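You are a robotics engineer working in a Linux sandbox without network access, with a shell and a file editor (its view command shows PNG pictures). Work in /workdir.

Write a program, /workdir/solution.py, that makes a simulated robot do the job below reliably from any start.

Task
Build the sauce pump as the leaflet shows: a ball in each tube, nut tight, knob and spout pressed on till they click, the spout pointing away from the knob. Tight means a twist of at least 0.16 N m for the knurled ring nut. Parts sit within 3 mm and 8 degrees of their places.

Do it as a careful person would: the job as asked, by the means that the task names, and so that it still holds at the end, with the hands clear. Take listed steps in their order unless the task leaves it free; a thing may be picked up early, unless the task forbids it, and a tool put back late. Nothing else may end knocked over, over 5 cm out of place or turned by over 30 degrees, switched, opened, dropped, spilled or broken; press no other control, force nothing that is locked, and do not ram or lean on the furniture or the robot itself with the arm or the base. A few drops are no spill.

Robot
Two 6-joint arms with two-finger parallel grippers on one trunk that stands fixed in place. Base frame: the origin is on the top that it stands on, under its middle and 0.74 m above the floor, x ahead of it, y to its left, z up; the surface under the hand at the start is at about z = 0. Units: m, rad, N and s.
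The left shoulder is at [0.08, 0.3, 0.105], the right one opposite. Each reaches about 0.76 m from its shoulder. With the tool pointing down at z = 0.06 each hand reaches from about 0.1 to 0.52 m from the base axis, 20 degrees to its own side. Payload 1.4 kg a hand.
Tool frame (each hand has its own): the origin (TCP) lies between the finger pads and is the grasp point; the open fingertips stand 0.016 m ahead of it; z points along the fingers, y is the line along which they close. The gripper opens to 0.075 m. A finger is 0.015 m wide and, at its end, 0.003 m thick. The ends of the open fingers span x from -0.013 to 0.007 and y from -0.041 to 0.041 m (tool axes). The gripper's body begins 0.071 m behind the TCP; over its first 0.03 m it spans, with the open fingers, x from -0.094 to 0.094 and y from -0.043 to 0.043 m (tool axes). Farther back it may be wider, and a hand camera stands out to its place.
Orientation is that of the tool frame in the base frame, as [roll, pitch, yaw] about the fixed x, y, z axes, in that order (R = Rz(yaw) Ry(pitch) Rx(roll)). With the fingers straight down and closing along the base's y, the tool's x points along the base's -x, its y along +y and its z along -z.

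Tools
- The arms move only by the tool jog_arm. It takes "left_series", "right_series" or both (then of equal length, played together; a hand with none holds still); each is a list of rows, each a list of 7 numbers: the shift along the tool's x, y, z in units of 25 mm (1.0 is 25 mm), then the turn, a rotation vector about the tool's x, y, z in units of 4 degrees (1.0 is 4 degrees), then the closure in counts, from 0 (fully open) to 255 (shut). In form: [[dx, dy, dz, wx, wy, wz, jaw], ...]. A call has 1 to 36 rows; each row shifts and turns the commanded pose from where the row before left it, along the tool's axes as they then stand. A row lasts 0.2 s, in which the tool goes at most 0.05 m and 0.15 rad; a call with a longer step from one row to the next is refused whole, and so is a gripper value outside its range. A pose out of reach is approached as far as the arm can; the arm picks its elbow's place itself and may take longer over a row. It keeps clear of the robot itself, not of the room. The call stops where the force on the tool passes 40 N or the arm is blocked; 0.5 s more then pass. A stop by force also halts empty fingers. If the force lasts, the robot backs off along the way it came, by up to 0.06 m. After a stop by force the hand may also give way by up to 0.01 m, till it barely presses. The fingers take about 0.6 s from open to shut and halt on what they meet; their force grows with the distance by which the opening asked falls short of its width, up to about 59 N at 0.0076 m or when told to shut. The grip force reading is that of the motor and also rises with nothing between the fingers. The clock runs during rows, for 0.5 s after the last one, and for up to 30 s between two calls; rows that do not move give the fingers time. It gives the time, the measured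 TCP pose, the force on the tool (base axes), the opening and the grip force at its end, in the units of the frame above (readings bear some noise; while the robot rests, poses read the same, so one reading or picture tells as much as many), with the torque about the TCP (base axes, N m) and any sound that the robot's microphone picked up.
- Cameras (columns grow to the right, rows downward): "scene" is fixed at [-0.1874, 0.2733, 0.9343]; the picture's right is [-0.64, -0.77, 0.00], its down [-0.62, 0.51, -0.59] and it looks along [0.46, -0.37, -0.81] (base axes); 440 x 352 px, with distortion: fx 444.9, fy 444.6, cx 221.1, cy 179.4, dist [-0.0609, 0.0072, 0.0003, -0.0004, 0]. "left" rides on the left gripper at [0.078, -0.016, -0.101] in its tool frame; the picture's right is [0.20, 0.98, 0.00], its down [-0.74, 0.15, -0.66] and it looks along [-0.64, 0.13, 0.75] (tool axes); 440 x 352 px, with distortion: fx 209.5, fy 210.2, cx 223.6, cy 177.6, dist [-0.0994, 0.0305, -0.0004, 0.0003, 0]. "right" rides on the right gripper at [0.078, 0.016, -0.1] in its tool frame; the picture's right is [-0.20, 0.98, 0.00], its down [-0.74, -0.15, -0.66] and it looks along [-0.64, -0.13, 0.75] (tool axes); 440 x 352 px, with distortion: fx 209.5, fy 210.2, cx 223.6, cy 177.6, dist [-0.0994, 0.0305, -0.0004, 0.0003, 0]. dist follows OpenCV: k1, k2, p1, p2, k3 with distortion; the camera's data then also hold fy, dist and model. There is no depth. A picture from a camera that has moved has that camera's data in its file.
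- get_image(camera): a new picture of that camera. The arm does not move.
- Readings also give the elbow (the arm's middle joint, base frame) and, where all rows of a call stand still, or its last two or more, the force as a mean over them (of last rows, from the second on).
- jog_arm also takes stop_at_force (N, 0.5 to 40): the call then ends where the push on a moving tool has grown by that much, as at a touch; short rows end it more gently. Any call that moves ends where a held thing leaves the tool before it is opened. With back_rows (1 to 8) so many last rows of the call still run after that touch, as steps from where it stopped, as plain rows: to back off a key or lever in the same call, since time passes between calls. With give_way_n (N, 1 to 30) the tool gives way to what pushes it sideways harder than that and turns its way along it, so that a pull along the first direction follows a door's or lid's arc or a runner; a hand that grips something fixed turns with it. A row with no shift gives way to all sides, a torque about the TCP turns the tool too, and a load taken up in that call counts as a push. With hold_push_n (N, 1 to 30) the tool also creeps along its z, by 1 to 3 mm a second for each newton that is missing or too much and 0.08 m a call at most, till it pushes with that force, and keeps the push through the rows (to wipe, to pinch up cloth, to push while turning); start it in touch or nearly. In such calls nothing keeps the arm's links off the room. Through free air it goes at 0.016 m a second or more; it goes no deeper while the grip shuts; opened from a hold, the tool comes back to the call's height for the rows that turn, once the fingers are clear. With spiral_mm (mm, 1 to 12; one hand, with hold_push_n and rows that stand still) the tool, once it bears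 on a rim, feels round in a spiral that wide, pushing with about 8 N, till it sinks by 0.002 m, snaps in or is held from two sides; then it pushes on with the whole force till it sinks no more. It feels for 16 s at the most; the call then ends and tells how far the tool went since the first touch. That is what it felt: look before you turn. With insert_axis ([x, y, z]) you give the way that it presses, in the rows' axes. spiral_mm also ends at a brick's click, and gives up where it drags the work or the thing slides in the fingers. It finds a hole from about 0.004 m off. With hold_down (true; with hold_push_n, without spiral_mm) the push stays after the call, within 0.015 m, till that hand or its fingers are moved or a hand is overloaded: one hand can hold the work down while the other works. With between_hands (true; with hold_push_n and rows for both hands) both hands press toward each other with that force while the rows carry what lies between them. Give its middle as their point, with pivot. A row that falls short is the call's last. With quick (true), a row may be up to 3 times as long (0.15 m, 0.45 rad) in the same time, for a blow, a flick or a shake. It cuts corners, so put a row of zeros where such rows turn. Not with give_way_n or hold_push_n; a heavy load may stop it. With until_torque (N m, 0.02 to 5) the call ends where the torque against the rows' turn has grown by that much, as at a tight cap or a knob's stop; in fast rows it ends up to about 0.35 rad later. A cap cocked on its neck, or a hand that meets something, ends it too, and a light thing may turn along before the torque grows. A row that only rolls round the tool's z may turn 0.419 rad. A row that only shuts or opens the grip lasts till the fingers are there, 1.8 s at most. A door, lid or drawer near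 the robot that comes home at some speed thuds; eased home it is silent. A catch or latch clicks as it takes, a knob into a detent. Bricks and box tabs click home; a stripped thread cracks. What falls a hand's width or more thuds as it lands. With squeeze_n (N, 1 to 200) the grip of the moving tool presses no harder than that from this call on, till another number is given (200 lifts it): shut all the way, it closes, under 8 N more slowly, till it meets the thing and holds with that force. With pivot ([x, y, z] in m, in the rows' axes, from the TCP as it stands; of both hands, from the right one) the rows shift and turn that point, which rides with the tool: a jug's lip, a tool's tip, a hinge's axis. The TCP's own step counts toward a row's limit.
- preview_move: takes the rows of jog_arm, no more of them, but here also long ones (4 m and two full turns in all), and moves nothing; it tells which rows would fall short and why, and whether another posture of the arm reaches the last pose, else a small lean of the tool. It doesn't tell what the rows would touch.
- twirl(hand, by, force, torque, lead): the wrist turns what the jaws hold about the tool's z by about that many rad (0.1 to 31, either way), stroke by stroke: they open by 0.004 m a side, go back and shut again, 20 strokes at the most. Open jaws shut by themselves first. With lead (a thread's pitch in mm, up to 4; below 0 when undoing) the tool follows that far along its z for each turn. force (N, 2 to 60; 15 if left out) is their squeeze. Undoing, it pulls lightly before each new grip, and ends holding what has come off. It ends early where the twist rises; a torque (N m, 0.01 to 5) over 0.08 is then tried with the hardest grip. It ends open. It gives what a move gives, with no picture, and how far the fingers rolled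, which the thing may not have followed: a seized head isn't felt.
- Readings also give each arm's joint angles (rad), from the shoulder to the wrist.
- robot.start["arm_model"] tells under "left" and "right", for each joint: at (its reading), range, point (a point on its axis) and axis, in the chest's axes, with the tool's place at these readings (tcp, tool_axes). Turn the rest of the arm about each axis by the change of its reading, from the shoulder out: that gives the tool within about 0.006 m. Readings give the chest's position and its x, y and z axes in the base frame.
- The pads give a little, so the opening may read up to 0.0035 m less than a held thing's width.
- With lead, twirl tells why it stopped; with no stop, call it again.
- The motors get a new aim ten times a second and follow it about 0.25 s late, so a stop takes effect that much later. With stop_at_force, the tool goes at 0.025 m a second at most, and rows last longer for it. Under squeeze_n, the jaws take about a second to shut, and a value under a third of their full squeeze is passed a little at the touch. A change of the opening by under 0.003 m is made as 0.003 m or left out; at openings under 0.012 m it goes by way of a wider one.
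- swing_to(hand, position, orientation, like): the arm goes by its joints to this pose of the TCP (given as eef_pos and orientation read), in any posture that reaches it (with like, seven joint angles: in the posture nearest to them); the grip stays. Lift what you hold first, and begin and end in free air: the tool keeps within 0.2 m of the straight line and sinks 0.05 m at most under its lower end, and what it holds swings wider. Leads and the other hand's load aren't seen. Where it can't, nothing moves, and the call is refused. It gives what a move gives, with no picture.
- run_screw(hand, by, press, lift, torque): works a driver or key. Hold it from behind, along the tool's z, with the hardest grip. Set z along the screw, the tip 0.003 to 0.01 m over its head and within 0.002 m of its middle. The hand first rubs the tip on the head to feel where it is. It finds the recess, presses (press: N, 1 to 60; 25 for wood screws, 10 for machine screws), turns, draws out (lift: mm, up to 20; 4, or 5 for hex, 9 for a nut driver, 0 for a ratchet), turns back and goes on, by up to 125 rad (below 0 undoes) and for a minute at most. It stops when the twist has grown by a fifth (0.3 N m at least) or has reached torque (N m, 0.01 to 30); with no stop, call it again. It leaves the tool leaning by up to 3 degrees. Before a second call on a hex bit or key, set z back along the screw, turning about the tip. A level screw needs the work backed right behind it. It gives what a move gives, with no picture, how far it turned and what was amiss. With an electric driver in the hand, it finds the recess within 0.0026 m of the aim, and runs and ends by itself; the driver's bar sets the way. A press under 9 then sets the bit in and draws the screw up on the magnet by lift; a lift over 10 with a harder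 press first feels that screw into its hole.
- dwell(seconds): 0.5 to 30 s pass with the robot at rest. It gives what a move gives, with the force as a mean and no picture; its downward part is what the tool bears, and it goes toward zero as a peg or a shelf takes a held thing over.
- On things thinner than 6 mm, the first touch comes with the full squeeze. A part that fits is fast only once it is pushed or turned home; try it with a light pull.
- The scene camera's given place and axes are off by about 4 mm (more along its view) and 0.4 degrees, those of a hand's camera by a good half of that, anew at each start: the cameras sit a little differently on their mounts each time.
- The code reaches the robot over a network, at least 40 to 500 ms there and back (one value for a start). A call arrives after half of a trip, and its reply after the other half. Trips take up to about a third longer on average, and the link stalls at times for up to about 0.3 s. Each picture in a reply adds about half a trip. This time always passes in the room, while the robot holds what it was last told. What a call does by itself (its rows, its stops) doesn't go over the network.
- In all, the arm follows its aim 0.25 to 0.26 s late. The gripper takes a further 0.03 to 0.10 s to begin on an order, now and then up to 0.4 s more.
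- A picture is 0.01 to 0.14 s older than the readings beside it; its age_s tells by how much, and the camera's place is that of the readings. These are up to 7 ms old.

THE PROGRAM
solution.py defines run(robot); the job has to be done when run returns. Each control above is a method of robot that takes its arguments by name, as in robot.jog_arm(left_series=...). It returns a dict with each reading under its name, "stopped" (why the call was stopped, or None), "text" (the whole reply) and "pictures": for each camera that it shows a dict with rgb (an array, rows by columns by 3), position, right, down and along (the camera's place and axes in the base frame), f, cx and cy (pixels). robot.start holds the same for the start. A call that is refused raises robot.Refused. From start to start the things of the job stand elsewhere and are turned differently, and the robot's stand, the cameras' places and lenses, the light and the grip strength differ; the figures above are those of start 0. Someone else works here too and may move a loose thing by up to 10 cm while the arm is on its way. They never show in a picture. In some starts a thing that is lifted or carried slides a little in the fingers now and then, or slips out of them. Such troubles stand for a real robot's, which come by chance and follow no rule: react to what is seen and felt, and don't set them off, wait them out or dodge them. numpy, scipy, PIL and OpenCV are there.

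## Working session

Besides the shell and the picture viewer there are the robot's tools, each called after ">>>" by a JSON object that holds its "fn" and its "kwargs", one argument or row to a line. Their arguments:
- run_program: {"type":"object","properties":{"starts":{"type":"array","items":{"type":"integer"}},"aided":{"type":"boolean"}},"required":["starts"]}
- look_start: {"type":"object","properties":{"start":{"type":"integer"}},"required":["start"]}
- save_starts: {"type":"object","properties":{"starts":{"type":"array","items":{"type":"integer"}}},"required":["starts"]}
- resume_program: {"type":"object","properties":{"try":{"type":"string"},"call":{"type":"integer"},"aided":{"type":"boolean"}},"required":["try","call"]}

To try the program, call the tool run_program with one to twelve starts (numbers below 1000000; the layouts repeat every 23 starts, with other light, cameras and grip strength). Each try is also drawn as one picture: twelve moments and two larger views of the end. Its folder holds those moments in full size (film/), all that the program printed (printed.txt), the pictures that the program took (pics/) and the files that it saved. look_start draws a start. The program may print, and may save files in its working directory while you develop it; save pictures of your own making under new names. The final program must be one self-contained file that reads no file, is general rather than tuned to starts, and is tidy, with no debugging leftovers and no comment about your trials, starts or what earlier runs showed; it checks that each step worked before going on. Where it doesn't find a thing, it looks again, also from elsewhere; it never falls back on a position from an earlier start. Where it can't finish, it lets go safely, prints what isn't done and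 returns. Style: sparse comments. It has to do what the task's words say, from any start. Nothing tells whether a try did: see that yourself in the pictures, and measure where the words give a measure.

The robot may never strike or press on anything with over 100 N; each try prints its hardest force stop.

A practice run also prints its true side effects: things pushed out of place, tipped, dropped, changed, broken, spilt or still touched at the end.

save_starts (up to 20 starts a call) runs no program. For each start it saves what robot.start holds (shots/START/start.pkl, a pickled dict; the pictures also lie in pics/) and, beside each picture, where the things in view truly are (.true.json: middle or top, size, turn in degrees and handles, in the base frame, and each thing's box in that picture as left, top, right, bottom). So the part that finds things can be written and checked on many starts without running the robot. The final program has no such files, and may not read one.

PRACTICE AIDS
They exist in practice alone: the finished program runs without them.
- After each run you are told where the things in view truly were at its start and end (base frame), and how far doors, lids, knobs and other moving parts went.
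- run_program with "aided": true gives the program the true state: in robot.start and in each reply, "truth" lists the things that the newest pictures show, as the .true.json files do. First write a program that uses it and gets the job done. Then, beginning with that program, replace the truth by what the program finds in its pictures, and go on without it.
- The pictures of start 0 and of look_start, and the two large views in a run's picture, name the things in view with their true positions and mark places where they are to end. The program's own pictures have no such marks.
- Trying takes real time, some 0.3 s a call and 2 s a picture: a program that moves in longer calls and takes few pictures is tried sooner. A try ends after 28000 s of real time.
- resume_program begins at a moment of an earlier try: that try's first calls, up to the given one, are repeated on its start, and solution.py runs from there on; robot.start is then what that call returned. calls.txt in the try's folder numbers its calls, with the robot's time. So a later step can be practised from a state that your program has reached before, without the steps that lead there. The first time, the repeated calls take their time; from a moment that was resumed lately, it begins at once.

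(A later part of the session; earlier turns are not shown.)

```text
left 128 0 45.7 406.0 [ 0.52 -0.15  1.76  1.31  1.1   1.05] [ 0.004  0.003  0.001 -0.001  0.005  0.003]
left 139 0 36.7 365.0 [ 1.2   0.21  1.35  1.44  2.03 -2.  ] [-0.006  0.001 -0.007 -0.001 -0.007 -0.011]
left 135 0 24.0 330.0 [1.26 0.07 1.43 1.26 1.52 1.33] [-0.002  0.005  0.01  -0.004 -0.005 -0.   ]
left 102 0 19.5 315.0 [-0.3  -0.41  1.87  1.46  1.28  0.36] [ 0.001 -0.001  0.013 -0.013  0.002 -0.001]
left 101 1 15.2 301.0 [0.24 0.24 1.56 1.43 0.9  1.34] [ 0.005 -0.003  0.01  -0.014  0.001  0.008]
right 241 0 86.7 242.0 [-0.52  0.11  1.52  1.32  1.9  -1.78] [-0.001  0.002 -0.006  0.001 -0.004  0.002]
right 253 0 61.6 203.0 [-0.26  0.01  1.62  1.32  2.14 -1.78] [-0.003  0.011 -0.011  0.004 -0.006 -0.001]
right 260 0 50.1 167.0 [-0.79  0.13  1.56  1.32  1.12  1.44] [ 0.002  0.003  0.003 -0.006  0.007  0.006]
right 256 2 33.2 145.0 [-1.43 -0.2   1.87  1.24  1.    1.04] [ 0.01  -0.008  0.011 -0.01   0.009  0.007]
right 274 0 29.4 124.0 [-0.84  0.27  1.45  1.42  0.87  1.9 ] [ 0.009 -0.002 -0.006  0.001  0.013  0.006]
right 250 1 20.9 109.0 [-1.53  0.11  1.33  1.46  1.41 -1.76] [ 0.001  0.003  0.003  0.001 -0.002  0.005]
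right 217 0 16.6 96.0 [-0.53 -0.6   1.97  1.32  1.19  1.58] [ 0.014  0.001  0.001 -0.007  0.011  0.016]
right 251 0 12.9 86.0 [-2.08  0.1   1.68  1.44  0.83  1.55] [ 0.007 -0.001 -0.005 -0.     0.007  0.002]
right 220 0 12.2 77.0 [-0.79  0.43  1.27  1.32  0.89  1.65] [ 0.004 -0.012  0.006 -0.002  0.002  0.009]
right 223 1 8.8 71.0 [-0.97  0.19  1.25  1.43  1.59 -0.13] [ 0.002 -0.004  0.002 -0.003 -0.     0.006]
right 195 0 9.2 65.0 [-0.39 -0.08  1.97  0.99  0.79  1.63] [ 0.011  0.005  0.001 -0.011  0.012  0.015]
cpu 1.400323442

start 4: the program ran to its end; ended at 107 s after 52 calls; force stops 0; side effects: none; picture: runs/013_start4/film.png
truly, at the start (base frame, m): sauce crock middle [0.338, -0.092, 0.055], turned -93.0 degrees; pump body middle [0.242, 0.153, 0.065], turned 47.0 degrees; pump spring middle [0.234, -0.198, 0.025], turned 24.0 degrees; plunger middle [0.372, 0.101, 0.058], turned -39.0 degrees; pump lid middle [0.367, 0.275, 0.009], turned 66.0 degrees; portion collar middle [0.212, -0.317, 0.007], turned -89.0 degrees; portion collar middle [0.333, -0.257, 0.007], turned -65.0 degrees; knurled ring nut middle [0.285, 0.037, 0.012], turned 42.0 degrees; pump knob middle [0.494, -0.201, 0.016], turned -84.0 degrees; pump spout middle [0.486, -0.353, 0.015], turned -172.0 degrees; parts board middle [0.435, -0.395, 0.014], turned -84.0 degrees; leaflet middle [0.639, -0.025, 0.133], turned -74.0 degrees
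truly, at the end (base frame, m): sauce crock middle [0.338, -0.092, 0.055], turned -93.0 degrees; pump body middle [0.242, 0.153, 0.065], turned 47.0 degrees; valve ball middle [0.257, -0.288, 0.007], turned 154.0 degrees; valve ball middle [0.565, -0.448, 0.007], turned -65.0 degrees; pump spring middle [0.234, -0.198, 0.025], turned 24.0 degrees; plunger middle [0.372, 0.101, 0.058], turned -39.0 degrees; pump lid middle [0.367, 0.275, 0.009], turned 66.0 degrees; portion collar middle [0.212, -0.317, 0.007], turned -89.0 degrees; portion collar middle [0.333, -0.257, 0.007], turned -65.0 degrees; knurled ring nut middle [0.285, 0.037, 0.012], turned 42.0 degrees; pump knob middle [0.494, -0.201, 0.016], turned -84.0 degrees; pump spout middle [0.486, -0.353, 0.015], turned -172.0 degrees; parts board middle [0.435, -0.395, 0.014], turned -84.0 degrees
left 150 1 58.7 452.0 [ 0.35 -0.16  1.62  1.43  1.68 -1.25] [-0.    -0.007  0.01  -0.005  0.001 -0.004]
left 154 2 43.3 411.0 [0.49 0.13 1.48 1.38 1.12 0.6 ] [-0.003 -0.003  0.002 -0.003  0.006 -0.007]
left 126 0 30.2 382.0 [ 0.77 -0.22  1.71  1.45  1.2   0.37] [-0.004  0.007  0.     0.004 -0.003 -0.002]
left 139 0 32.0 350.0 [ 1.09 -0.35  1.78  1.33  1.47  1.22] [-0.008 -0.     0.     0.003 -0.006 -0.011]
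left 124 0 23.9 332.0 [ 0.85 -0.36  1.82  1.37  1.99 -1.68] [-0.01  -0.006  0.013  0.002 -0.004 -0.008]
left 105 0 17.4 303.0 [ 1.58  0.49  1.23  1.37  2.51 -1.43] [-0.001 -0.021  0.028 -0.007 -0.006 -0.003]
right 227 0 82.6 246.0 [-0.58  0.2   1.41  1.33  1.89 -1.81] [ 0.003  0.003 -0.011  0.007 -0.005  0.008]
right 244 0 62.6 205.0 [-0.15 -0.04  1.67  1.36  2.15 -1.71] [ 0.006  0.007  0.    -0.    -0.003  0.009]
right 266 0 46.8 172.0 [-0.45  0.22  1.5   1.24  1.12  1.82] [ 0.004 -0.01   0.01  -0.006  0.002  0.002]
right 248 0 35.2 148.0 [-1.34 -0.06  1.57  1.42  1.34  1.54] [ 0.004 -0.002  0.013  0.003 -0.004  0.005]
right 276 0 28.6 128.0 [-1.02 -0.2   1.63  1.47  1.77 -1.29] [ 0.007  0.001  0.006  0.002 -0.     0.009]
right 259 0 26.3 110.0 [-0.25 -0.28  1.83  1.47  1.35  1.77] [ 0.004 -0.006  0.013 -0.006 -0.002 -0.002]
right 241 0 19.8 97.0 [-0.62 -0.07  1.69  1.41  1.32  1.55] [ 0.002 -0.008  0.013 -0.007 -0.002 -0.001]
right 254 0 13.7 88.0 [-1.01  0.37  1.34  1.24  1.    1.9 ] [ 0.004 -0.015  0.02  -0.009  0.003  0.004]
right 260 2 11.5 80.0 [-1.29  0.57  0.78  1.36  1.23  0.8 ] [ 0.002 -0.023  0.037 -0.014 -0.     0.004]
right 225 1 8.4 73.0 [ 0.11  0.3   1.27  1.06  1.37 -0.44] [-0.     0.003  0.012 -0.008 -0.001 -0.   ]
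right 217 0 7.7 68.0 [-0.91 -0.27  1.8   1.23  1.91 -1.62] [-0.001  0.001  0.002  0.003 -0.008  0.001]
cpu 1.482324183

start 5: the program ran to its end; ended at 118 s after 53 calls; force stops 0; side effects: none; picture: runs/013_start5/film.png
truly, at the start (base frame, m): sauce crock middle [0.354, -0.182, 0.055], turned -60.0 degrees; pump body middle [0.248, -0.062, 0.065], turned 158.0 degrees; valve ball middle [0.591, -0.389, 0.007], turned 95.0 degrees; valve ball middle [0.325, -0.5, 0.007], turned 72.0 degrees; pump spring middle [0.187, -0.192, 0.025], turned -61.0 degrees; plunger middle [0.321, 0.018, 0.058], turned -72.0 degrees; pump lid middle [0.413, 0.22, 0.009], turned -171.0 degrees; portion collar middle [0.584, -0.51, 0.007], turned 66.0 degrees; portion collar middle [0.292, -0.325, 0.007], turned 13.0 degrees; knurled ring nut middle [0.247, 0.181, 0.012], turned -52.0 degrees; pump knob middle [0.528, -0.307, 0.016], turned -62.0 degrees; pump spout middle [0.402, -0.625, 0.013], turned -87.0 degrees; parts board middle [0.435, -0.455, 0.014], turned -85.0 degrees
truly, at the end (base frame, m): sauce crock middle [0.354, -0.182, 0.055], turned -60.0 degrees; pump body middle [0.248, -0.062, 0.065], turned 158.0 degrees; valve ball middle [0.325, -0.5, 0.007], turned 72.0 degrees; pump spring middle [0.187, -0.192, 0.025], turned -61.0 degrees; plunger middle [0.321, 0.018, 0.058], turned -72.0 degrees; pump lid middle [0.413, 0.22, 0.009], turned -171.0 degrees; portion collar middle [0.584, -0.51, 0.007], turned 66.0 degrees; portion collar middle [0.292, -0.325, 0.007], turned 13.0 degrees; knurled ring nut middle [0.247, 0.181, 0.012], turned -52.0 degrees; pump knob middle [0.528, -0.307, 0.016], turned -62.0 degrees; pump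 spout middle [0.402, -0.625, 0.013], turned -87.0 degrees; parts board middle [0.435, -0.455, 0.014], turned -85.0 degrees
left 139 0 61.2 425.0 [ 1.07 -0.41  1.88  1.46  1.53  0.6 ] [-0.005 -0.006  0.009 -0.006 -0.    -0.005]
left 157 0 38.7 387.0 [0.82 0.04 1.5  1.23 1.43 0.92] [-0.    -0.009  0.012 -0.005  0.    -0.001]
left 142 1 28.5 367.0 [ 0.72 -0.    1.6   1.18  1.64  1.47] [ 0.002  0.006 -0.002  0.002  0.002  0.003]
left 129 0 27.0 339.0 [ 0.92 -0.33  1.8   1.3   1.42  0.91] [ 0.003 -0.002  0.01  -0.009 -0.     0.001]
left 107 0 18.4 326.0 [ 0.33 -0.03  1.59  1.31  1.67  0.4 ] [-0.005  0.005 -0.004 -0.003 -0.004 -0.003]
left 89 0 17.8 294.0 [0.88 0.48 1.07 1.42 1.11 1.02] [ 0.004 -0.01   0.01  -0.008  0.003  0.006]
right 237 0 83.2 236.0 [-0.52  0.11  1.53  1.31  1.9  -1.78] [-0.001 -0.005  0.007 -0.008 -0.004  0.001]
right 265 1 52.1 204.0 [-0.58  0.13  1.44  1.41  1.72 -1.12] [-0.003 -0.002  0.003  0.    -0.002 -0.001]
right 273 0 47.4 171.0 [-0.74  0.43  1.23  1.29  1.13  1.86] [-0.003  0.006 -0.015  0.001  0.007 -0.002]
right 258 0 40.4 142.0 [-1.23 -0.04  1.57  1.35  1.49 -1.94] [-0.     0.003  0.004  0.004 -0.001 -0.   ]
right 245 0 25.2 126.0 [-1.47 -0.21  1.7   1.22  1.43 -1.78] [ 0.003  0.011 -0.004 -0.004  0.     0.004]
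right 230 0 19.0 112.0 [-0.49 -0.34  1.6   1.46  1.46  1.96] [-0.005  0.005 -0.005  0.001  0.005 -0.002]
right 267 0 20.4 99.0 [-0.22 -0.22  1.71  1.46  1.4   1.82] [-0.008  0.004  0.004 -0.001  0.003 -0.009]
right 214 0 14.0 90.0 [0.05 0.03 1.62 1.32 1.23 1.8 ] [-0.011 -0.004  0.003 -0.     0.004 -0.011]
right 299 0 12.2 81.0 [-1.23  0.04  1.6   1.13  1.22  1.89] [-0.002  0.027 -0.031 -0.003  0.005 -0.   ]
right 257 1 10.6 74.0 [-0.56  0.19  1.55  1.29  0.87  1.85] [-0.004  0.007 -0.005  0.002  0.005 -0.011]
right 246 0 9.6 67.0 [-1.05 -0.01  1.67  1.38  1.96 -1.27] [-0.003 -0.01   0.018 -0.008 -0.006 -0.003]
cpu 1.506078488

start 6: the program ran to its end; ended at 95 s after 51 calls; force stops 0; side effects: none; picture: runs/013_start6/film.png
truly, at the start (base frame, m): sauce crock middle [0.141, -0.14, 0.055], turned -28.0 degrees; pump body middle [0.213, -0.024, 0.065], turned -10.0 degrees; pump spring middle [0.537, -0.35, 0.025], turned 178.0 degrees; plunger middle [0.337, 0.028, 0.058], turned -61.0 degrees; pump lid middle [0.405, 0.231, 0.009], turned -61.0 degrees; portion collar middle [0.214, -0.526, 0.007], turned -28.0 degrees; portion collar middle [0.373, -0.289, 0.007], turned -7.0 degrees; knurled ring nut middle [0.142, 0.075, 0.012], turned -138.0 degrees; pump knob middle [0.334, -0.183, 0.016], turned 39.0 degrees; pump spout middle [0.353, -0.448, 0.016], turned -64.0 degrees; parts board middle [0.458, -0.448, 0.014], turned -67.0 degrees; leaflet middle [0.627, -0.126, 0.133], turned -74.0 degrees
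truly, at the end (base frame, m): sauce crock middle [0.141, -0.14, 0.055], turned -28.0 degrees; pump body middle [0.213, -0.024, 0.065], turned -10.0 degrees; valve ball middle [0.288, -0.265, 0.007], turned 44.0 degrees; valve ball middle [0.278, -0.231, 0.007], turned -35.0 degrees; pump spring middle [0.537, -0.35, 0.025], turned 178.0 degrees; plunger middle [0.337, 0.028, 0.058], turned -61.0 degrees; pump lid middle [0.405, 0.231, 0.009], turned -61.0 degrees; portion collar middle [0.214, -0.526, 0.007], turned -28.0 degrees; portion collar middle [0.373, -0.289, 0.007], turned -7.0 degrees; knurled ring nut middle [0.142, 0.075, 0.012], turned -138.0 degrees; pump knob middle [0.334, -0.183, 0.016], turned 39.0 degrees; pump spout middle [0.353, -0.448, 0.016], turned -64.0 degrees; parts board middle [0.458, -0.448, 0.014], turned -67.0 degrees
left 132 1 58.4 423.0 [ 0.1  -0.12  1.67  1.39  1.29  0.49] [ 0.009  0.009 -0.012  0.007  0.01   0.008]
left 145 3 44.0 377.0 [0.62 0.16 1.45 1.38 1.13 0.61] [ 0.001 -0.004  0.004 -0.004  0.007  0.   ]
left 105 1 36.1 337.0 [0.41 0.15 1.59 1.39 0.76 0.98] [-0.001  0.005 -0.002  0.011  0.008 -0.003]
left 118 0 24.0 306.0 [0.89 0.11 1.4  1.26 1.18 1.35] [-0.003  0.006 -0.002  0.003 -0.007 -0.004]
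left 113 0 19.3 291.0 [ 0.42 -0.6   1.95  1.42  1.77 -1.27] [-0.013 -0.005  0.004 -0.004 -0.008 -0.011]
left 109 0 14.5 277.0 [ 0.41 -0.07  1.72  1.45  1.08  0.72] [ 0.006  0.004 -0.003  0.013  0.008  0.001]
right 239 0 78.4 224.0 [-0.67 -0.21  1.73  1.46  1.87 -0.86] [ 0.005  0.001  0.     0.006 -0.002  0.003]
right 270 0 57.2 187.0 [-0.89 -0.16  1.62  1.39  1.56  0.62] [ 0.003 -0.002  0.004 -0.001  0.001  0.007]
right 291 0 43.4 158.0 [-1.2   0.05  1.6   1.34  1.02  0.98] [ 0.008 -0.005  0.005 -0.003  0.007  0.003]
right 272 0 34.6 136.0 [-0.95  0.16  1.66  0.82  0.89  1.57] [ 0.01  -0.012  0.011 -0.008  0.011  0.011]
right 284 0 26.8 118.0 [-1.45  0.08  1.49  1.37  1.06  1.94] [ 0.011 -0.001  0.005 -0.002  0.002  0.008]
right 229 0 20.5 105.0 [-1.36  0.3   1.22  1.46  1.42  0.26] [ 0.005 -0.018  0.022 -0.006 -0.002  0.008]
right 229 0 14.8 94.0 [-0.07  0.24  1.15  1.47  1.51 -0.68] [ 0.005  0.011 -0.008  0.003  0.     0.006]
right 220 0 14.7 84.0 [ 0.23 -0.05  1.69  1.46  1.87 -1.38] [-0.004  0.014 -0.015  0.002 -0.005 -0.005]
right 229 0 12.3 76.0 [-0.15  0.05  1.61  1.43  1.13  1.54] [ 0.008  0.    -0.001  0.001  0.003  0.01 ]
right 242 0 11.1 68.0 [-1.22  0.29  1.16  1.35  1.42  0.22] [ 0.003 -0.017  0.028 -0.011  0.006  0.004]
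right 239 0 8.5 62.0 [-1.05 -0.08  1.6   1.25  1.44  1.02] [ 0.009 -0.002  0.002  0.003  0.009  0.004]
cpu 1.54371947

start 7: the program ran to its end; ended at 112 s after 54 calls; force stops 0; side effects: none; picture: runs/013_start7/film.png
truly, at the start (base frame, m): sauce crock middle [0.305, -0.122, 0.055], turned -137.0 degrees; pump body middle [0.187, 0.049, 0.065], turned -167.0 degrees; valve ball middle [0.418, -0.252, 0.007], turned -105.0 degrees; pump spring middle [0.357, -0.5, 0.035], turned 177.0 degrees; plunger middle [0.276, 0.119, 0.058], turned -106.0 degrees; pump lid middle [0.405, 0.232, 0.009], turned -70.0 degrees; portion collar middle [0.168, -0.147, 0.007], turned -99.0 degrees; portion collar middle [0.406, -0.475, 0.012], turned 43.0 degrees; knurled ring nut middle [0.135, 0.129, 0.012], turned 134.0 degrees; pump knob middle [0.46, -0.177, 0.016], turned -92.0 degrees; pump spout middle [0.231, -0.324, 0.013], turned -16.0 degrees; parts board middle [0.342, -0.378, 0.014], turned -98.0 degrees; leaflet middle [0.637, -0.023, 0.133], turned -75.0 degrees
truly, at the end (base frame, m): sauce crock middle [0.305, -0.122, 0.055], turned -137.0 degrees; pump body middle [0.187, 0.049, 0.065], turned -167.0 degrees; valve ball middle [0.266, -0.47, 0.017], turned -54.0 degrees; valve ball middle [0.418, -0.252, 0.007], turned -105.0 degrees; pump spring middle [0.357, -0.5, 0.035], turned 177.0 degrees; plunger middle [0.276, 0.119, 0.058], turned -106.0 degrees; pump lid middle [0.405, 0.232, 0.009], turned -70.0 degrees; portion collar middle [0.168, -0.147, 0.007], turned -99.0 degrees; portion collar middle [0.406, -0.475, 0.012], turned 43.0 degrees; knurled ring nut middle [0.135, 0.129, 0.012], turned 134.0 degrees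; pump knob middle [0.46, -0.177, 0.016], turned -92.0 degrees; pump spout middle [0.231, -0.324, 0.013], turned -16.0 degrees; parts board middle [0.342, -0.378, 0.014], turned -98.0 degrees
left 145 1 61.2 449.0 [ 0.24 -0.18  1.63  1.43  1.68 -1.24] [ 0.    -0.005  0.006  0.003 -0.005 -0.002]
left 139 1 44.6 410.0 [ 0.43 -0.22  1.81  1.36  1.08  0.98] [ 0.     0.     0.     0.     0.    -0.003]
left 149 0 38.1 369.0 [ 1.18  0.13  1.44  1.44  2.04 -1.97] [ 0.002 -0.01   0.015 -0.005 -0.007  0.001]
left 117 0 24.5 341.0 [ 1.08 -0.35  1.78  1.33  1.47  1.22] [-0.002  0.003 -0.001  0.001  0.004 -0.004]
left 117 1 17.5 326.0 [ 1.12 -0.19  1.8   1.41  1.94 -1.29] [ 0.005 -0.003  0.011 -0.001 -0.006  0.001]
left 131 0 15.6 299.0 [0.78 0.19 1.49 1.37 1.01 1.05] [-0.001 -0.002 -0.002  0.002  0.005 -0.004]
right 264 0 78.2 245.0 [-1.07 -0.16  1.69  1.39  1.34 -0.09] [-0.004 -0.01   0.017 -0.001 -0.    -0.008]
right 263 0 66.0 202.0 [-1.05 -0.25  1.86  1.36  1.39  1.98] [ 0.003 -0.011  0.01  -0.002  0.001  0.002]
right 266 0 48.0 170.0 [-0.67  0.24  1.33  1.36  1.18  1.98] [ 0.011 -0.001 -0.009  0.007  0.007  0.   ]
right 233 0 35.6 144.0 [-0.36 -0.07  1.88  1.4   2.23 -1.27] [ 0.003  0.006 -0.002  0.009 -0.004  0.004]
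right 227 0 25.7 128.0 [-0.41 -0.27  1.99  0.91  1.9  -1.85] [ 0.005  0.014 -0.008  0.001  0.007  0.002]
right 262 1 19.3 114.0 [-0.81  0.13  1.26  1.4   1.58  0.27] [-0.006  0.    -0.006  0.008 -0.003 -0.005]
right 218 1 16.2 104.0 [-0.24  0.32  1.09  1.34  1.63 -0.48] [-0.006 -0.001 -0.005 -0.001 -0.002 -0.008]
right 220 0 17.5 91.0 [-0.14 -0.08  1.72  1.43  1.27  1.49] [-0.003 -0.     0.004 -0.    -0.    -0.006]
right 258 0 11.9 83.0 [-0.81 -0.27  1.83  1.42  1.15  0.86] [-0.005 -0.003  0.005 -0.016  0.002 -0.008]
right 249 1 10.5 76.0 [-1.31  0.15  1.4   1.47  1.44  0.93] [-0.006 -0.004  0.005  0.004 -0.005 -0.009]
right 218 0 7.7 71.0 [-1.17  0.36  1.25  1.45  0.99  1.68] [-0.003 -0.004  0.003 -0.01   0.003 -0.011]
cpu 1.464775766

start 8: the program ran to its end; ended at 120 s after 54 calls; force stops 0; side effects: none; picture: runs/013_start8/film.png
truly, at the start (base frame, m): sauce crock middle [0.359, -0.099, 0.055], turned -75.0 degrees; pump body middle [0.098, 0.045, 0.065], turned 148.0 degrees; valve ball middle [0.37, -0.479, 0.007], turned 117.0 degrees; pump spring middle [0.31, -0.323, 0.035], turned -93.0 degrees; plunger middle [0.323, 0.118, 0.058], turned -52.0 degrees; pump lid middle [0.354, 0.324, 0.009], turned 27.0 degrees; portion collar middle [0.349, -0.393, 0.017], turned -78.0 degrees; portion collar middle [0.524, -0.355, 0.007], turned 9.0 degrees; knurled ring nut middle [0.298, 0.04, 0.012], turned -151.0 degrees; pump knob middle [0.481, -0.192, 0.016], turned -50.0 degrees; pump spout middle [0.249, -0.309, 0.018], turned -120.0 degrees; parts board middle [0.322, -0.319, 0.014], turned -53.0 degrees; leaflet middle [0.637, -0.023, 0.133], turned -75.0 degrees
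truly, at the end (base frame, m): sauce crock middle [0.359, -0.099, 0.055], turned -75.0 degrees; pump body middle [0.098, 0.045, 0.065], turned 148.0 degrees; valve ball middle [0.37, -0.479, 0.007], turned 117.0 degrees; pump spring middle [0.31, -0.323, 0.035], turned -93.0 degrees; plunger middle [0.323, 0.118, 0.058], turned -52.0 degrees; pump lid middle [0.354, 0.324, 0.009], turned 27.0 degrees; portion collar middle [0.349, -0.393, 0.017], turned -78.0 degrees; portion collar middle [0.524, -0.355, 0.007], turned 9.0 degrees; knurled ring nut middle [0.298, 0.04, 0.012], turned -151.0 degrees; pump knob middle [0.481, -0.192, 0.016], turned -50.0 degrees; pump spout middle [0.249, -0.309, 0.018], turned -120.0 degrees; parts board middle [0.322, -0.319, 0.014], turned -53.0 degrees; leaflet middle [0.637, -0.023, 0.133], turned -75.0 degrees
left 149 1 60.7 449.0 [ 0.24 -0.18  1.63  1.43  1.68 -1.25] [-0.005  0.     0.008 -0.004 -0.005 -0.002]
left 133 0 45.4 407.0 [ 0.52 -0.15  1.76  1.31  1.1   1.05] [ 0.001  0.006 -0.004  0.007  0.002 -0.005]
left 141 0 37.0 365.0 [ 1.2   0.21  1.35  1.45  2.03 -2.  ] [-0.003 -0.005  0.002  0.003 -0.01  -0.002]
left 123 0 24.0 330.0 [1.26 0.07 1.42 1.26 1.52 1.33] [ 0.     0.005  0.005 -0.003 -0.    -0.005]
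left 105 0 20.4 312.0 [ 1.19 -0.1   1.72  1.37  1.93 -1.38] [-0.006 -0.004  0.012 -0.003 -0.004 -0.009]
left 116 0 15.3 301.0 [ 0.17 -0.21  1.72  1.42  1.84  0.35] [0.006 0.003 0.004 0.    0.003 0.002]
right 238 0 82.0 244.0 [-0.58  0.2   1.41  1.32  1.89 -1.81] [ 0.004 -0.002 -0.003 -0.007 -0.001  0.005]
right 240 0 61.9 204.0 [-0.26  0.01  1.62  1.32  2.14 -1.78] [ 0.004  0.014 -0.005 -0.001 -0.006  0.004]
right 245 0 48.6 170.0 [-0.74  0.09  1.61  1.32  1.12  1.42] [ 0.003 -0.005  0.01  -0.007  0.006  0.003]
right 238 0 36.7 145.0 [-1.47 -0.1   1.8   1.15  1.03  1.16] [ 0.004 -0.001  0.007  0.     0.006  0.005]
right 269 0 30.3 125.0 [-0.88  0.29  1.42  1.42  0.87  1.92] [ 0.007 -0.008 -0.005  0.005  0.005  0.008]
right 284 1 20.6 111.0 [-1.31 -0.11  1.6   1.38  1.51  1.99] [-0.    -0.004  0.008 -0.006 -0.002  0.003]
right 249 2 16.0 99.0 [0.32 0.02 1.6  1.4  1.32 1.58] [ 0.004  0.001 -0.001  0.005  0.003  0.001]
right 267 0 19.0 86.0 [-0.61  0.18  1.58  1.25  0.99  1.79] [ 0.005 -0.001 -0.01  -0.006  0.008  0.003]
right 211 0 13.9 76.0 [-1.04  0.23  1.28  1.4   1.87 -1.33] [-0.     0.003 -0.002  0.005 -0.005 -0.002]
right 256 0 9.5 69.0 [-0.74 -0.11  1.74  1.13  2.03 -1.99] [ 0.005  0.012 -0.005  0.    -0.003  0.006]
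right 181 0 8.8 63.0 [-0.23 -0.1   1.53  1.46  1.53  1.12] [ 0.003 -0.001 -0.003  0.006  0.001 -0.002]
cpu 1.458330506

start 9: the program ran to its end; ended at 125 s after 53 calls; force stops 0; side effects: none; picture: runs/013_start9/film.png
truly, at the start (base frame, m): sauce crock middle [0.23, -0.119, 0.055], turned 179.0 degrees; pump body middle [0.212, 0.102, 0.065], turned -42.0 degrees; valve ball middle [0.331, -0.209, 0.007], turned 50.0 degrees; valve ball middle [0.401, -0.096, 0.007], turned -127.0 degrees; pump spring middle [0.528, -0.407, 0.035], turned 147.0 degrees; plunger middle [0.324, 0.109, 0.058], turned -70.0 degrees; pump lid middle [0.357, 0.253, 0.009], turned -158.0 degrees; portion collar middle [0.382, -0.165, 0.007], turned 112.0 degrees; portion collar middle [0.289, -0.476, 0.007], turned 70.0 degrees; knurled ring nut middle [0.149, 0.007, 0.012], turned -75.0 degrees; pump knob middle [0.498, -0.201, 0.016], turned -57.0 degrees; pump spout middle [0.454, -0.305, 0.03], turned -15.0 degrees; parts board middle [0.437, -0.359, 0.014], turned -68.0 degrees; leaflet middle [0.637, -0.023, 0.133], turned -75.0 degrees
truly, at the end (base frame, m): sauce crock middle [0.23, -0.119, 0.055], turned 179.0 degrees; pump body middle [0.212, 0.102, 0.065], turned -42.0 degrees; valve ball middle [0.331, -0.209, 0.007], turned 50.0 degrees; valve ball middle [0.401, -0.096, 0.007], turned -127.0 degrees; pump spring middle [0.528, -0.407, 0.035], turned 147.0 degrees; plunger middle [0.324, 0.109, 0.058], turned -70.0 degrees; pump lid middle [0.357, 0.253, 0.009], turned -158.0 degrees; portion collar middle [0.382, -0.165, 0.007], turned 112.0 degrees; portion collar middle [0.289, -0.476, 0.007], turned 70.0 degrees;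 knurled ring nut middle [0.149, 0.007, 0.012], turned -75.0 degrees; pump knob middle [0.498, -0.201, 0.016], turned -57.0 degrees; pump spout middle [0.454, -0.305, 0.03], turned -15.0 degrees; parts board middle [0.437, -0.359, 0.014], turned -68.0 degrees; leaflet middle [0.637, -0.023, 0.133], turned -75.0 degrees
left 143 1 61.5 450.0 [ 0.12 -0.18  1.63  1.44  1.68 -1.25] [ 0.005  0.004  0.002 -0.002  0.001  0.007]
left 137 0 47.7 412.0 [ 0.31 -0.29  1.87  1.41  1.07  0.9 ] [ 0.006  0.003 -0.002 -0.004  0.011  0.001]
left 149 0 33.8 390.0 [-0.05 -0.18  1.73  1.45  1.3   0.39] [-0.007 -0.003  0.007  0.002 -0.001 -0.002]
left 147 0 26.7 351.0 [ 1.23 -0.04  1.54  1.26  1.51  1.31] [ 0.002  0.009 -0.008  0.001 -0.     0.002]
left 139 0 20.4 328.0 [ 1.05 -0.07  1.56  1.33  1.58  0.68] [0.001 0.004 0.002 0.002 0.004 0.006]
left 120 0 16.4 303.0 [1.11 0.25 1.29 1.4  1.36 1.04] [ 0.006  0.002 -0.003  0.001  0.005  0.003]
right 262 0 79.7 251.0 [-0.55 -0.24  1.75  1.43  1.45  0.24] [ 0.003  0.002  0.007 -0.006  0.005  0.   ]
right 279 0 63.5 210.0 [-0.64 -0.04  1.46  1.47  1.65  0.29] [-0.001  0.005  0.    -0.005 -0.001 -0.007]
right 271 0 50.5 178.0 [-0.83  0.18  1.51  1.32  1.12  1.46] [-0.001  0.008 -0.012  0.008  0.005 -0.008]
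right 290 0 39.0 152.0 [-1.11  0.4   1.09  1.38  1.52  0.7 ] [ 0.003  0.005 -0.013  0.011  0.001  0.002]
right 271 0 26.8 135.0 [-1.3   0.11  1.46  1.37  1.06  1.95] [-0.     0.015 -0.009 -0.008  0.003 -0.002]
right 232 0 20.4 121.0 [-1.02  0.1   1.82  0.72  0.78  1.62] [ 0.002  0.015 -0.012  0.005  0.004  0.001]
right 243 0 18.0 108.0 [-1.04  0.07  1.57  1.31  1.9  -1.53] [ 0.001 -0.004  0.001 -0.003 -0.002  0.001]
right 239 0 15.7 96.0 [ 0.4  -0.49  2.05  1.47  2.05 -1.68] [-0.007 -0.006  0.013 -0.011 -0.004 -0.019]
right 215 0 12.4 87.0 [0.34 0.26 1.31 1.2  1.28 1.44] [-0.003  0.005 -0.013  0.007  0.002 -0.006]
right 224 1 9.2 80.0 [-0.78  0.1   1.31  1.22  1.68  0.01] [ 0.004  0.008  0.006 -0.     0.005  0.002]
right 238 0 9.7 74.0 [ 0.03 -0.1   1.75  1.27  0.95  1.42] [-0.002  0.018 -0.014  0.003  0.004 -0.003]
cpu 1.487359383

start 10: the program ran to its end; ended at 119 s after 54 calls; force stops 0; side effects: none; picture: runs/013_start10/film.png
truly, at the start (base frame, m): sauce crock middle [0.358, -0.096, 0.055], turned -60.0 degrees; pump body middle [0.175, 0.101, 0.065], turned -126.0 degrees; valve ball middle [0.369, -0.492, 0.007], turned 60.0 degrees; pump spring middle [0.179, -0.043, 0.025], turned 122.0 degrees; plunger middle [0.366, 0.131, 0.058], turned -51.0 degrees; pump lid middle [0.305, 0.263, 0.009], turned -139.0 degrees; portion collar middle [0.352, -0.366, 0.013], turned -157.0 degrees; portion collar middle [0.222, -0.254, 0.007], turned 101.0 degrees; knurled ring nut middle [0.184, -0.143, 0.012], turned 126.0 degrees; pump knob middle [0.484, -0.195, 0.016], turned -49.0 degrees; pump spout middle [0.385, -0.404, 0.025], turned -166.0 degrees; parts board middle [0.429, -0.355, 0.014], turned -75.0 degrees; leaflet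 middle [0.637, -0.023, 0.133], turned -75.0 degrees
truly, at the end (base frame, m): sauce crock middle [0.358, -0.096, 0.055], turned -60.0 degrees; pump body middle [0.175, 0.101, 0.065], turned -126.0 degrees; valve ball middle [0.284, -0.185, 0.007], turned -76.0 degrees; pump spring middle [0.179, -0.043, 0.025], turned 122.0 degrees; plunger middle [0.366, 0.131, 0.058], turned -51.0 degrees; pump lid middle [0.305, 0.263, 0.009], turned -139.0 degrees; portion collar middle [0.352, -0.366, 0.013], turned -157.0 degrees; portion collar middle [0.222, -0.254, 0.007], turned 101.0 degrees; knurled ring nut middle [0.184, -0.143, 0.012], turned 126.0 degrees; pump spout middle [0.385, -0.404, 0.025], turned -166.0 degrees; parts board middle [0.429, -0.355, 0.014], turned -75.0 degrees
left 151 1 61.2 449.0 [ 0.24 -0.17  1.63  1.43  1.68 -1.24] [ 0.007  0.003  0.007 -0.001 -0.004  0.011]
left 134 1 45.9 408.0 [ 0.51 -0.15  1.76  1.31  1.09  1.04] [-0.001  0.003  0.     0.001  0.008 -0.004]
left 140 0 38.6 366.0 [ 1.18  0.13  1.44  1.44  2.04 -1.96] [ 0.002  0.004 -0.011  0.015 -0.007  0.007]
left 118 0 24.5 331.0 [1.25 0.07 1.42 1.26 1.51 1.32] [-0.002  0.007 -0.004  0.003  0.001 -0.005]
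left 107 0 18.4 315.0 [ 1.13 -0.18  1.8   1.41  1.94 -1.29] [ 0.004  0.002  0.004  0.006 -0.005  0.006]
left 101 0 16.3 298.0 [ 0.82 -0.26  1.79  1.43  1.33  0.9 ] [-0.005  0.007  0.     0.001  0.002 -0.009]
right 242 0 91.4 236.0 [-0.37 -0.03  1.67  1.33  1.91 -1.72] [ 0.005 -0.001  0.01  -0.003 -0.     0.011]
right 256 0 62.7 195.0 [-0.44  0.15  1.48  1.26  2.12 -1.9 ] [ 0.    -0.012  0.009 -0.003 -0.008 -0.001]
right 269 0 45.1 164.0 [-0.64  0.04  1.66  1.33  1.11  1.4 ] [-0.003 -0.     0.005  0.004  0.005 -0.005]
right 280 0 35.5 141.0 [-0.74  0.05  1.43  1.47  1.55  1.12] [-0.    -0.     0.014 -0.001  0.002  0.002]
right 278 0 26.0 125.0 [-0.77  0.06  1.42  1.41  1.62 -0.35] [-0.001  0.001 -0.001  0.001  0.004  0.003]
right 272 0 20.2 111.0 [-1.51 -0.11  1.55  1.46  1.41 -1.76] [-0.    -0.002  0.007 -0.002  0.003  0.003]
right 245 4 14.4 100.0 [-0.41  0.22  1.44  0.87  1.17  1.68] [-0.001 -0.005  0.003 -0.001 -0.004 -0.004]
right 245 0 12.8 92.0 [-0.93  0.49  1.07  1.21  1.3   1.86] [-0.009 -0.012  0.012  0.002 -0.006 -0.011]
right 195 0 12.9 82.0 [ 0.01 -0.03  1.62  1.23  1.23  1.79] [ 0.005  0.012 -0.002  0.008 -0.005 -0.001]
right 214 0 9.4 76.0 [-0.6  -0.16  1.74  1.41  1.39  1.38] [ 0.004 -0.003  0.006  0.004  0.001  0.006]
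right 218 1 8.4 71.0 [-1.2   0.08  1.41  1.45  1.38  0.93] [-0.009 -0.008  0.009  0.006  0.002 -0.006]
cpu 1.37034243

start 11: the program ran to its end; ended at 141 s after 54 calls; force stops 0; side effects: none; picture: runs/013_start11/film.png
truly, at the start (base frame, m): sauce crock middle [0.306, -0.118, 0.055], turned 134.0 degrees; pump body middle [0.135, -0.007, 0.065], turned -31.0 degrees; valve ball middle [0.454, -0.286, 0.017], turned -130.0 degrees; pump spring middle [0.372, -0.503, 0.025], turned -125.0 degrees; plunger middle [0.295, 0.098, 0.058], turned -52.0 degrees; pump lid middle [0.297, 0.295, 0.009], turned -152.0 degrees; portion collar middle [0.595, -0.306, 0.007], turned 127.0 degrees; portion collar middle [0.568, -0.455, 0.017], turned -85.0 degrees; knurled ring nut middle [0.204, 0.098, 0.012], turned 25.0 degrees; pump knob middle [0.294, -0.281, 0.016], turned 62.0 degrees; pump spout middle [0.213, -0.366, 0.013], turned -177.0 degrees; parts board middle [0.492, -0.383, 0.014], turned -57.0 degrees; leaflet middle [0.637, -0.03, 0.133], turned -73.0 degrees
truly, at the end (base frame, m): sauce crock middle [0.306, -0.118, 0.055], turned 134.0 degrees; pump body middle [0.135, -0.007, 0.065], turned -31.0 degrees; valve ball middle [0.199, -0.123, 0.007], turned 164.0 degrees; pump spring middle [0.372, -0.503, 0.025], turned -125.0 degrees; plunger middle [0.295, 0.098, 0.058], turned -52.0 degrees; pump lid middle [0.297, 0.295, 0.009], turned -152.0 degrees; portion collar middle [0.595, -0.306, 0.007], turned 127.0 degrees; portion collar middle [0.568, -0.455, 0.017], turned -85.0 degrees; knurled ring nut middle [0.204, 0.098, 0.012], turned 25.0 degrees; pump knob middle [0.294, -0.281, 0.016], turned 62.0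 degrees; pump spout middle [0.213, -0.366, 0.013], turned -177.0 degrees; parts board middle [0.492, -0.383, 0.014], turned -57.0 degrees
left 130 1 57.7 442.0 [ 0.27 -0.2   1.71  1.46  1.24 -0.35] [ 0.005 -0.     0.003  0.009  0.005  0.007]
left 114 0 46.0 405.0 [ 0.61 -0.41  1.79  1.4   1.36  0.66] [ 0.004  0.     0.001 -0.002 -0.002  0.004]
left 133 0 37.0 365.0 [ 1.18  0.14  1.43  1.44  2.04 -1.97] [-0.003 -0.006  0.006 -0.004 -0.009 -0.003]
left 121 0 25.7 338.0 [ 1.54 -0.53  1.93  1.34  1.75  1.46] [ 0.007 -0.003  0.004  0.001  0.002  0.004]
left 100 0 18.6 311.0 [ 1.28  0.16  1.46  1.33  1.91 -1.52] [-0.001 -0.008  0.009 -0.008 -0.005  0.002]
left 117 0 15.2 285.0 [ 1.38  0.32  1.21  1.3   1.83 -1.71] [-0.    -0.013  0.022 -0.015  0.003  0.003]
right 219 0 76.9 234.0 [-0.19 -0.14  1.7   1.4   2.02 -1.55] [-0.001  0.002 -0.001 -0.001 -0.     0.001]
right 283 0 60.5 196.0 [-0.45  0.14  1.48  1.26  2.12 -1.9 ] [-0.001  0.    -0.    -0.004 -0.004 -0.005]
right 275 0 41.2 166.0 [-0.73  0.61  0.95  1.37  1.13  1.9 ] [ 0.006 -0.004 -0.006 -0.009  0.005  0.005]
right 247 1 31.1 143.0 [-1.43 -0.2   1.87  1.24  1.    1.04] [ 0.01  -0.007  0.011 -0.01   0.004  0.008]
right 260 0 23.2 128.0 [-1.43 -0.18  1.99  0.72  1.06  1.96] [ 0.009 -0.001  0.003 -0.001  0.003  0.003]
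right 250 0 18.4 114.0 [ 0.03 -0.14  1.64  1.46  1.63 -1.23] [ 0.005  0.006 -0.004  0.001  0.002  0.002]
right 254 0 15.2 103.0 [-1.44 -0.68  2.09  1.17  1.47 -1.77] [-0.008 -0.002  0.006 -0.004 -0.005 -0.008]
right 273 0 11.2 94.0 [-0.02  0.41  0.98  1.33  1.68 -0.23] [ 0.009 -0.013  0.018 -0.006  0.004 -0.   ]
right 228 0 11.7 84.0 [-0.51  0.02  1.88  1.29  0.73  1.58] [ 0.004  0.001  0.001 -0.008  0.007  0.006]
right 224 1 10.6 77.0 [-1.12  0.12  1.42  1.45  1.43  0.18] [ 0.009 -0.007  0.008 -0.006  0.002  0.008]
right 205 0 7.9 72.0 [-1.16  0.17  1.37  1.2   1.61  0.13] [ 0.003 -0.013  0.012 -0.006  0.002  0.002]
cpu 1.569371769
```

```bash
cd /workdir && ls . src dev runs && wc -l src/*.py dev/*.py && cat build.sh
```

```text
.:
build.sh
dev
pics
runs
shots
solution.py
src
start0
v

dev:
ba.py
ba2.py
ba7.pkl
ba7b.pkl
boxcal.py
core.py
em.py
em2.py
em7.pkl
fake.py
fing.py
fing2.py
fr.py
fr2.py
geo.py
kin.py
log.py
p_dith.py
p_fric.py
p_press.py
p_survey.py
poses7.pkl
shapes0.py
sp.py
sp2.pkl
sp2.py
t1.py
t2.py
util.py

runs:
002_start1
004_start0
005_start0
006_start0
007_start0
008_start23
009_start0
009_start1
009_start3
009_start4
010_start0
012_start0
012_start3
012_start5
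013_start0
013_start1
013_start10
013_start11
013_start2
013_start3
013_start4
013_start5
013_start6
013_start7
013_start8
013_start9

src:
10_geometry.py
20_shapes.py
30_parts.py
40_arm.py
50_view.py
60_belief.py
70_room.py
   104 src/10_geometry.py
   103 src/20_shapes.py
    88 src/30_parts.py
   230 src/40_arm.py
   170 src/50_view.py
   124 src/60_belief.py
   126 src/70_room.py
    49 dev/ba.py
    10 dev/ba2.py
    47 dev/boxcal.py
   945 dev/core.py
    22 dev/em.py
    30 dev/em2.py
    30 dev/fake.py
    18 dev/fing.py
    40 dev/fing2.py
    21 dev/fr.py
    20 dev/fr2.py
   176 dev/geo.py
    31 dev/kin.py
    14 dev/log.py
    23 dev/p_dith.py
    28 dev/p_fric.py
    18 dev/p_press.py
    35 dev/p_survey.py
    44 dev/shapes0.py
    10 dev/sp.py
    19 dev/sp2.py
     9 dev/t1.py
    48 dev/t2.py
    19 dev/util.py
  2651 total
#!/bin/bash
# build.sh [dev files...]: concatenates src into solution.py (and dev/core.py for offline use)
cd /workdir; cat src/*.py > dev/core.py; cat dev/core.py "$@" > solution.py
```

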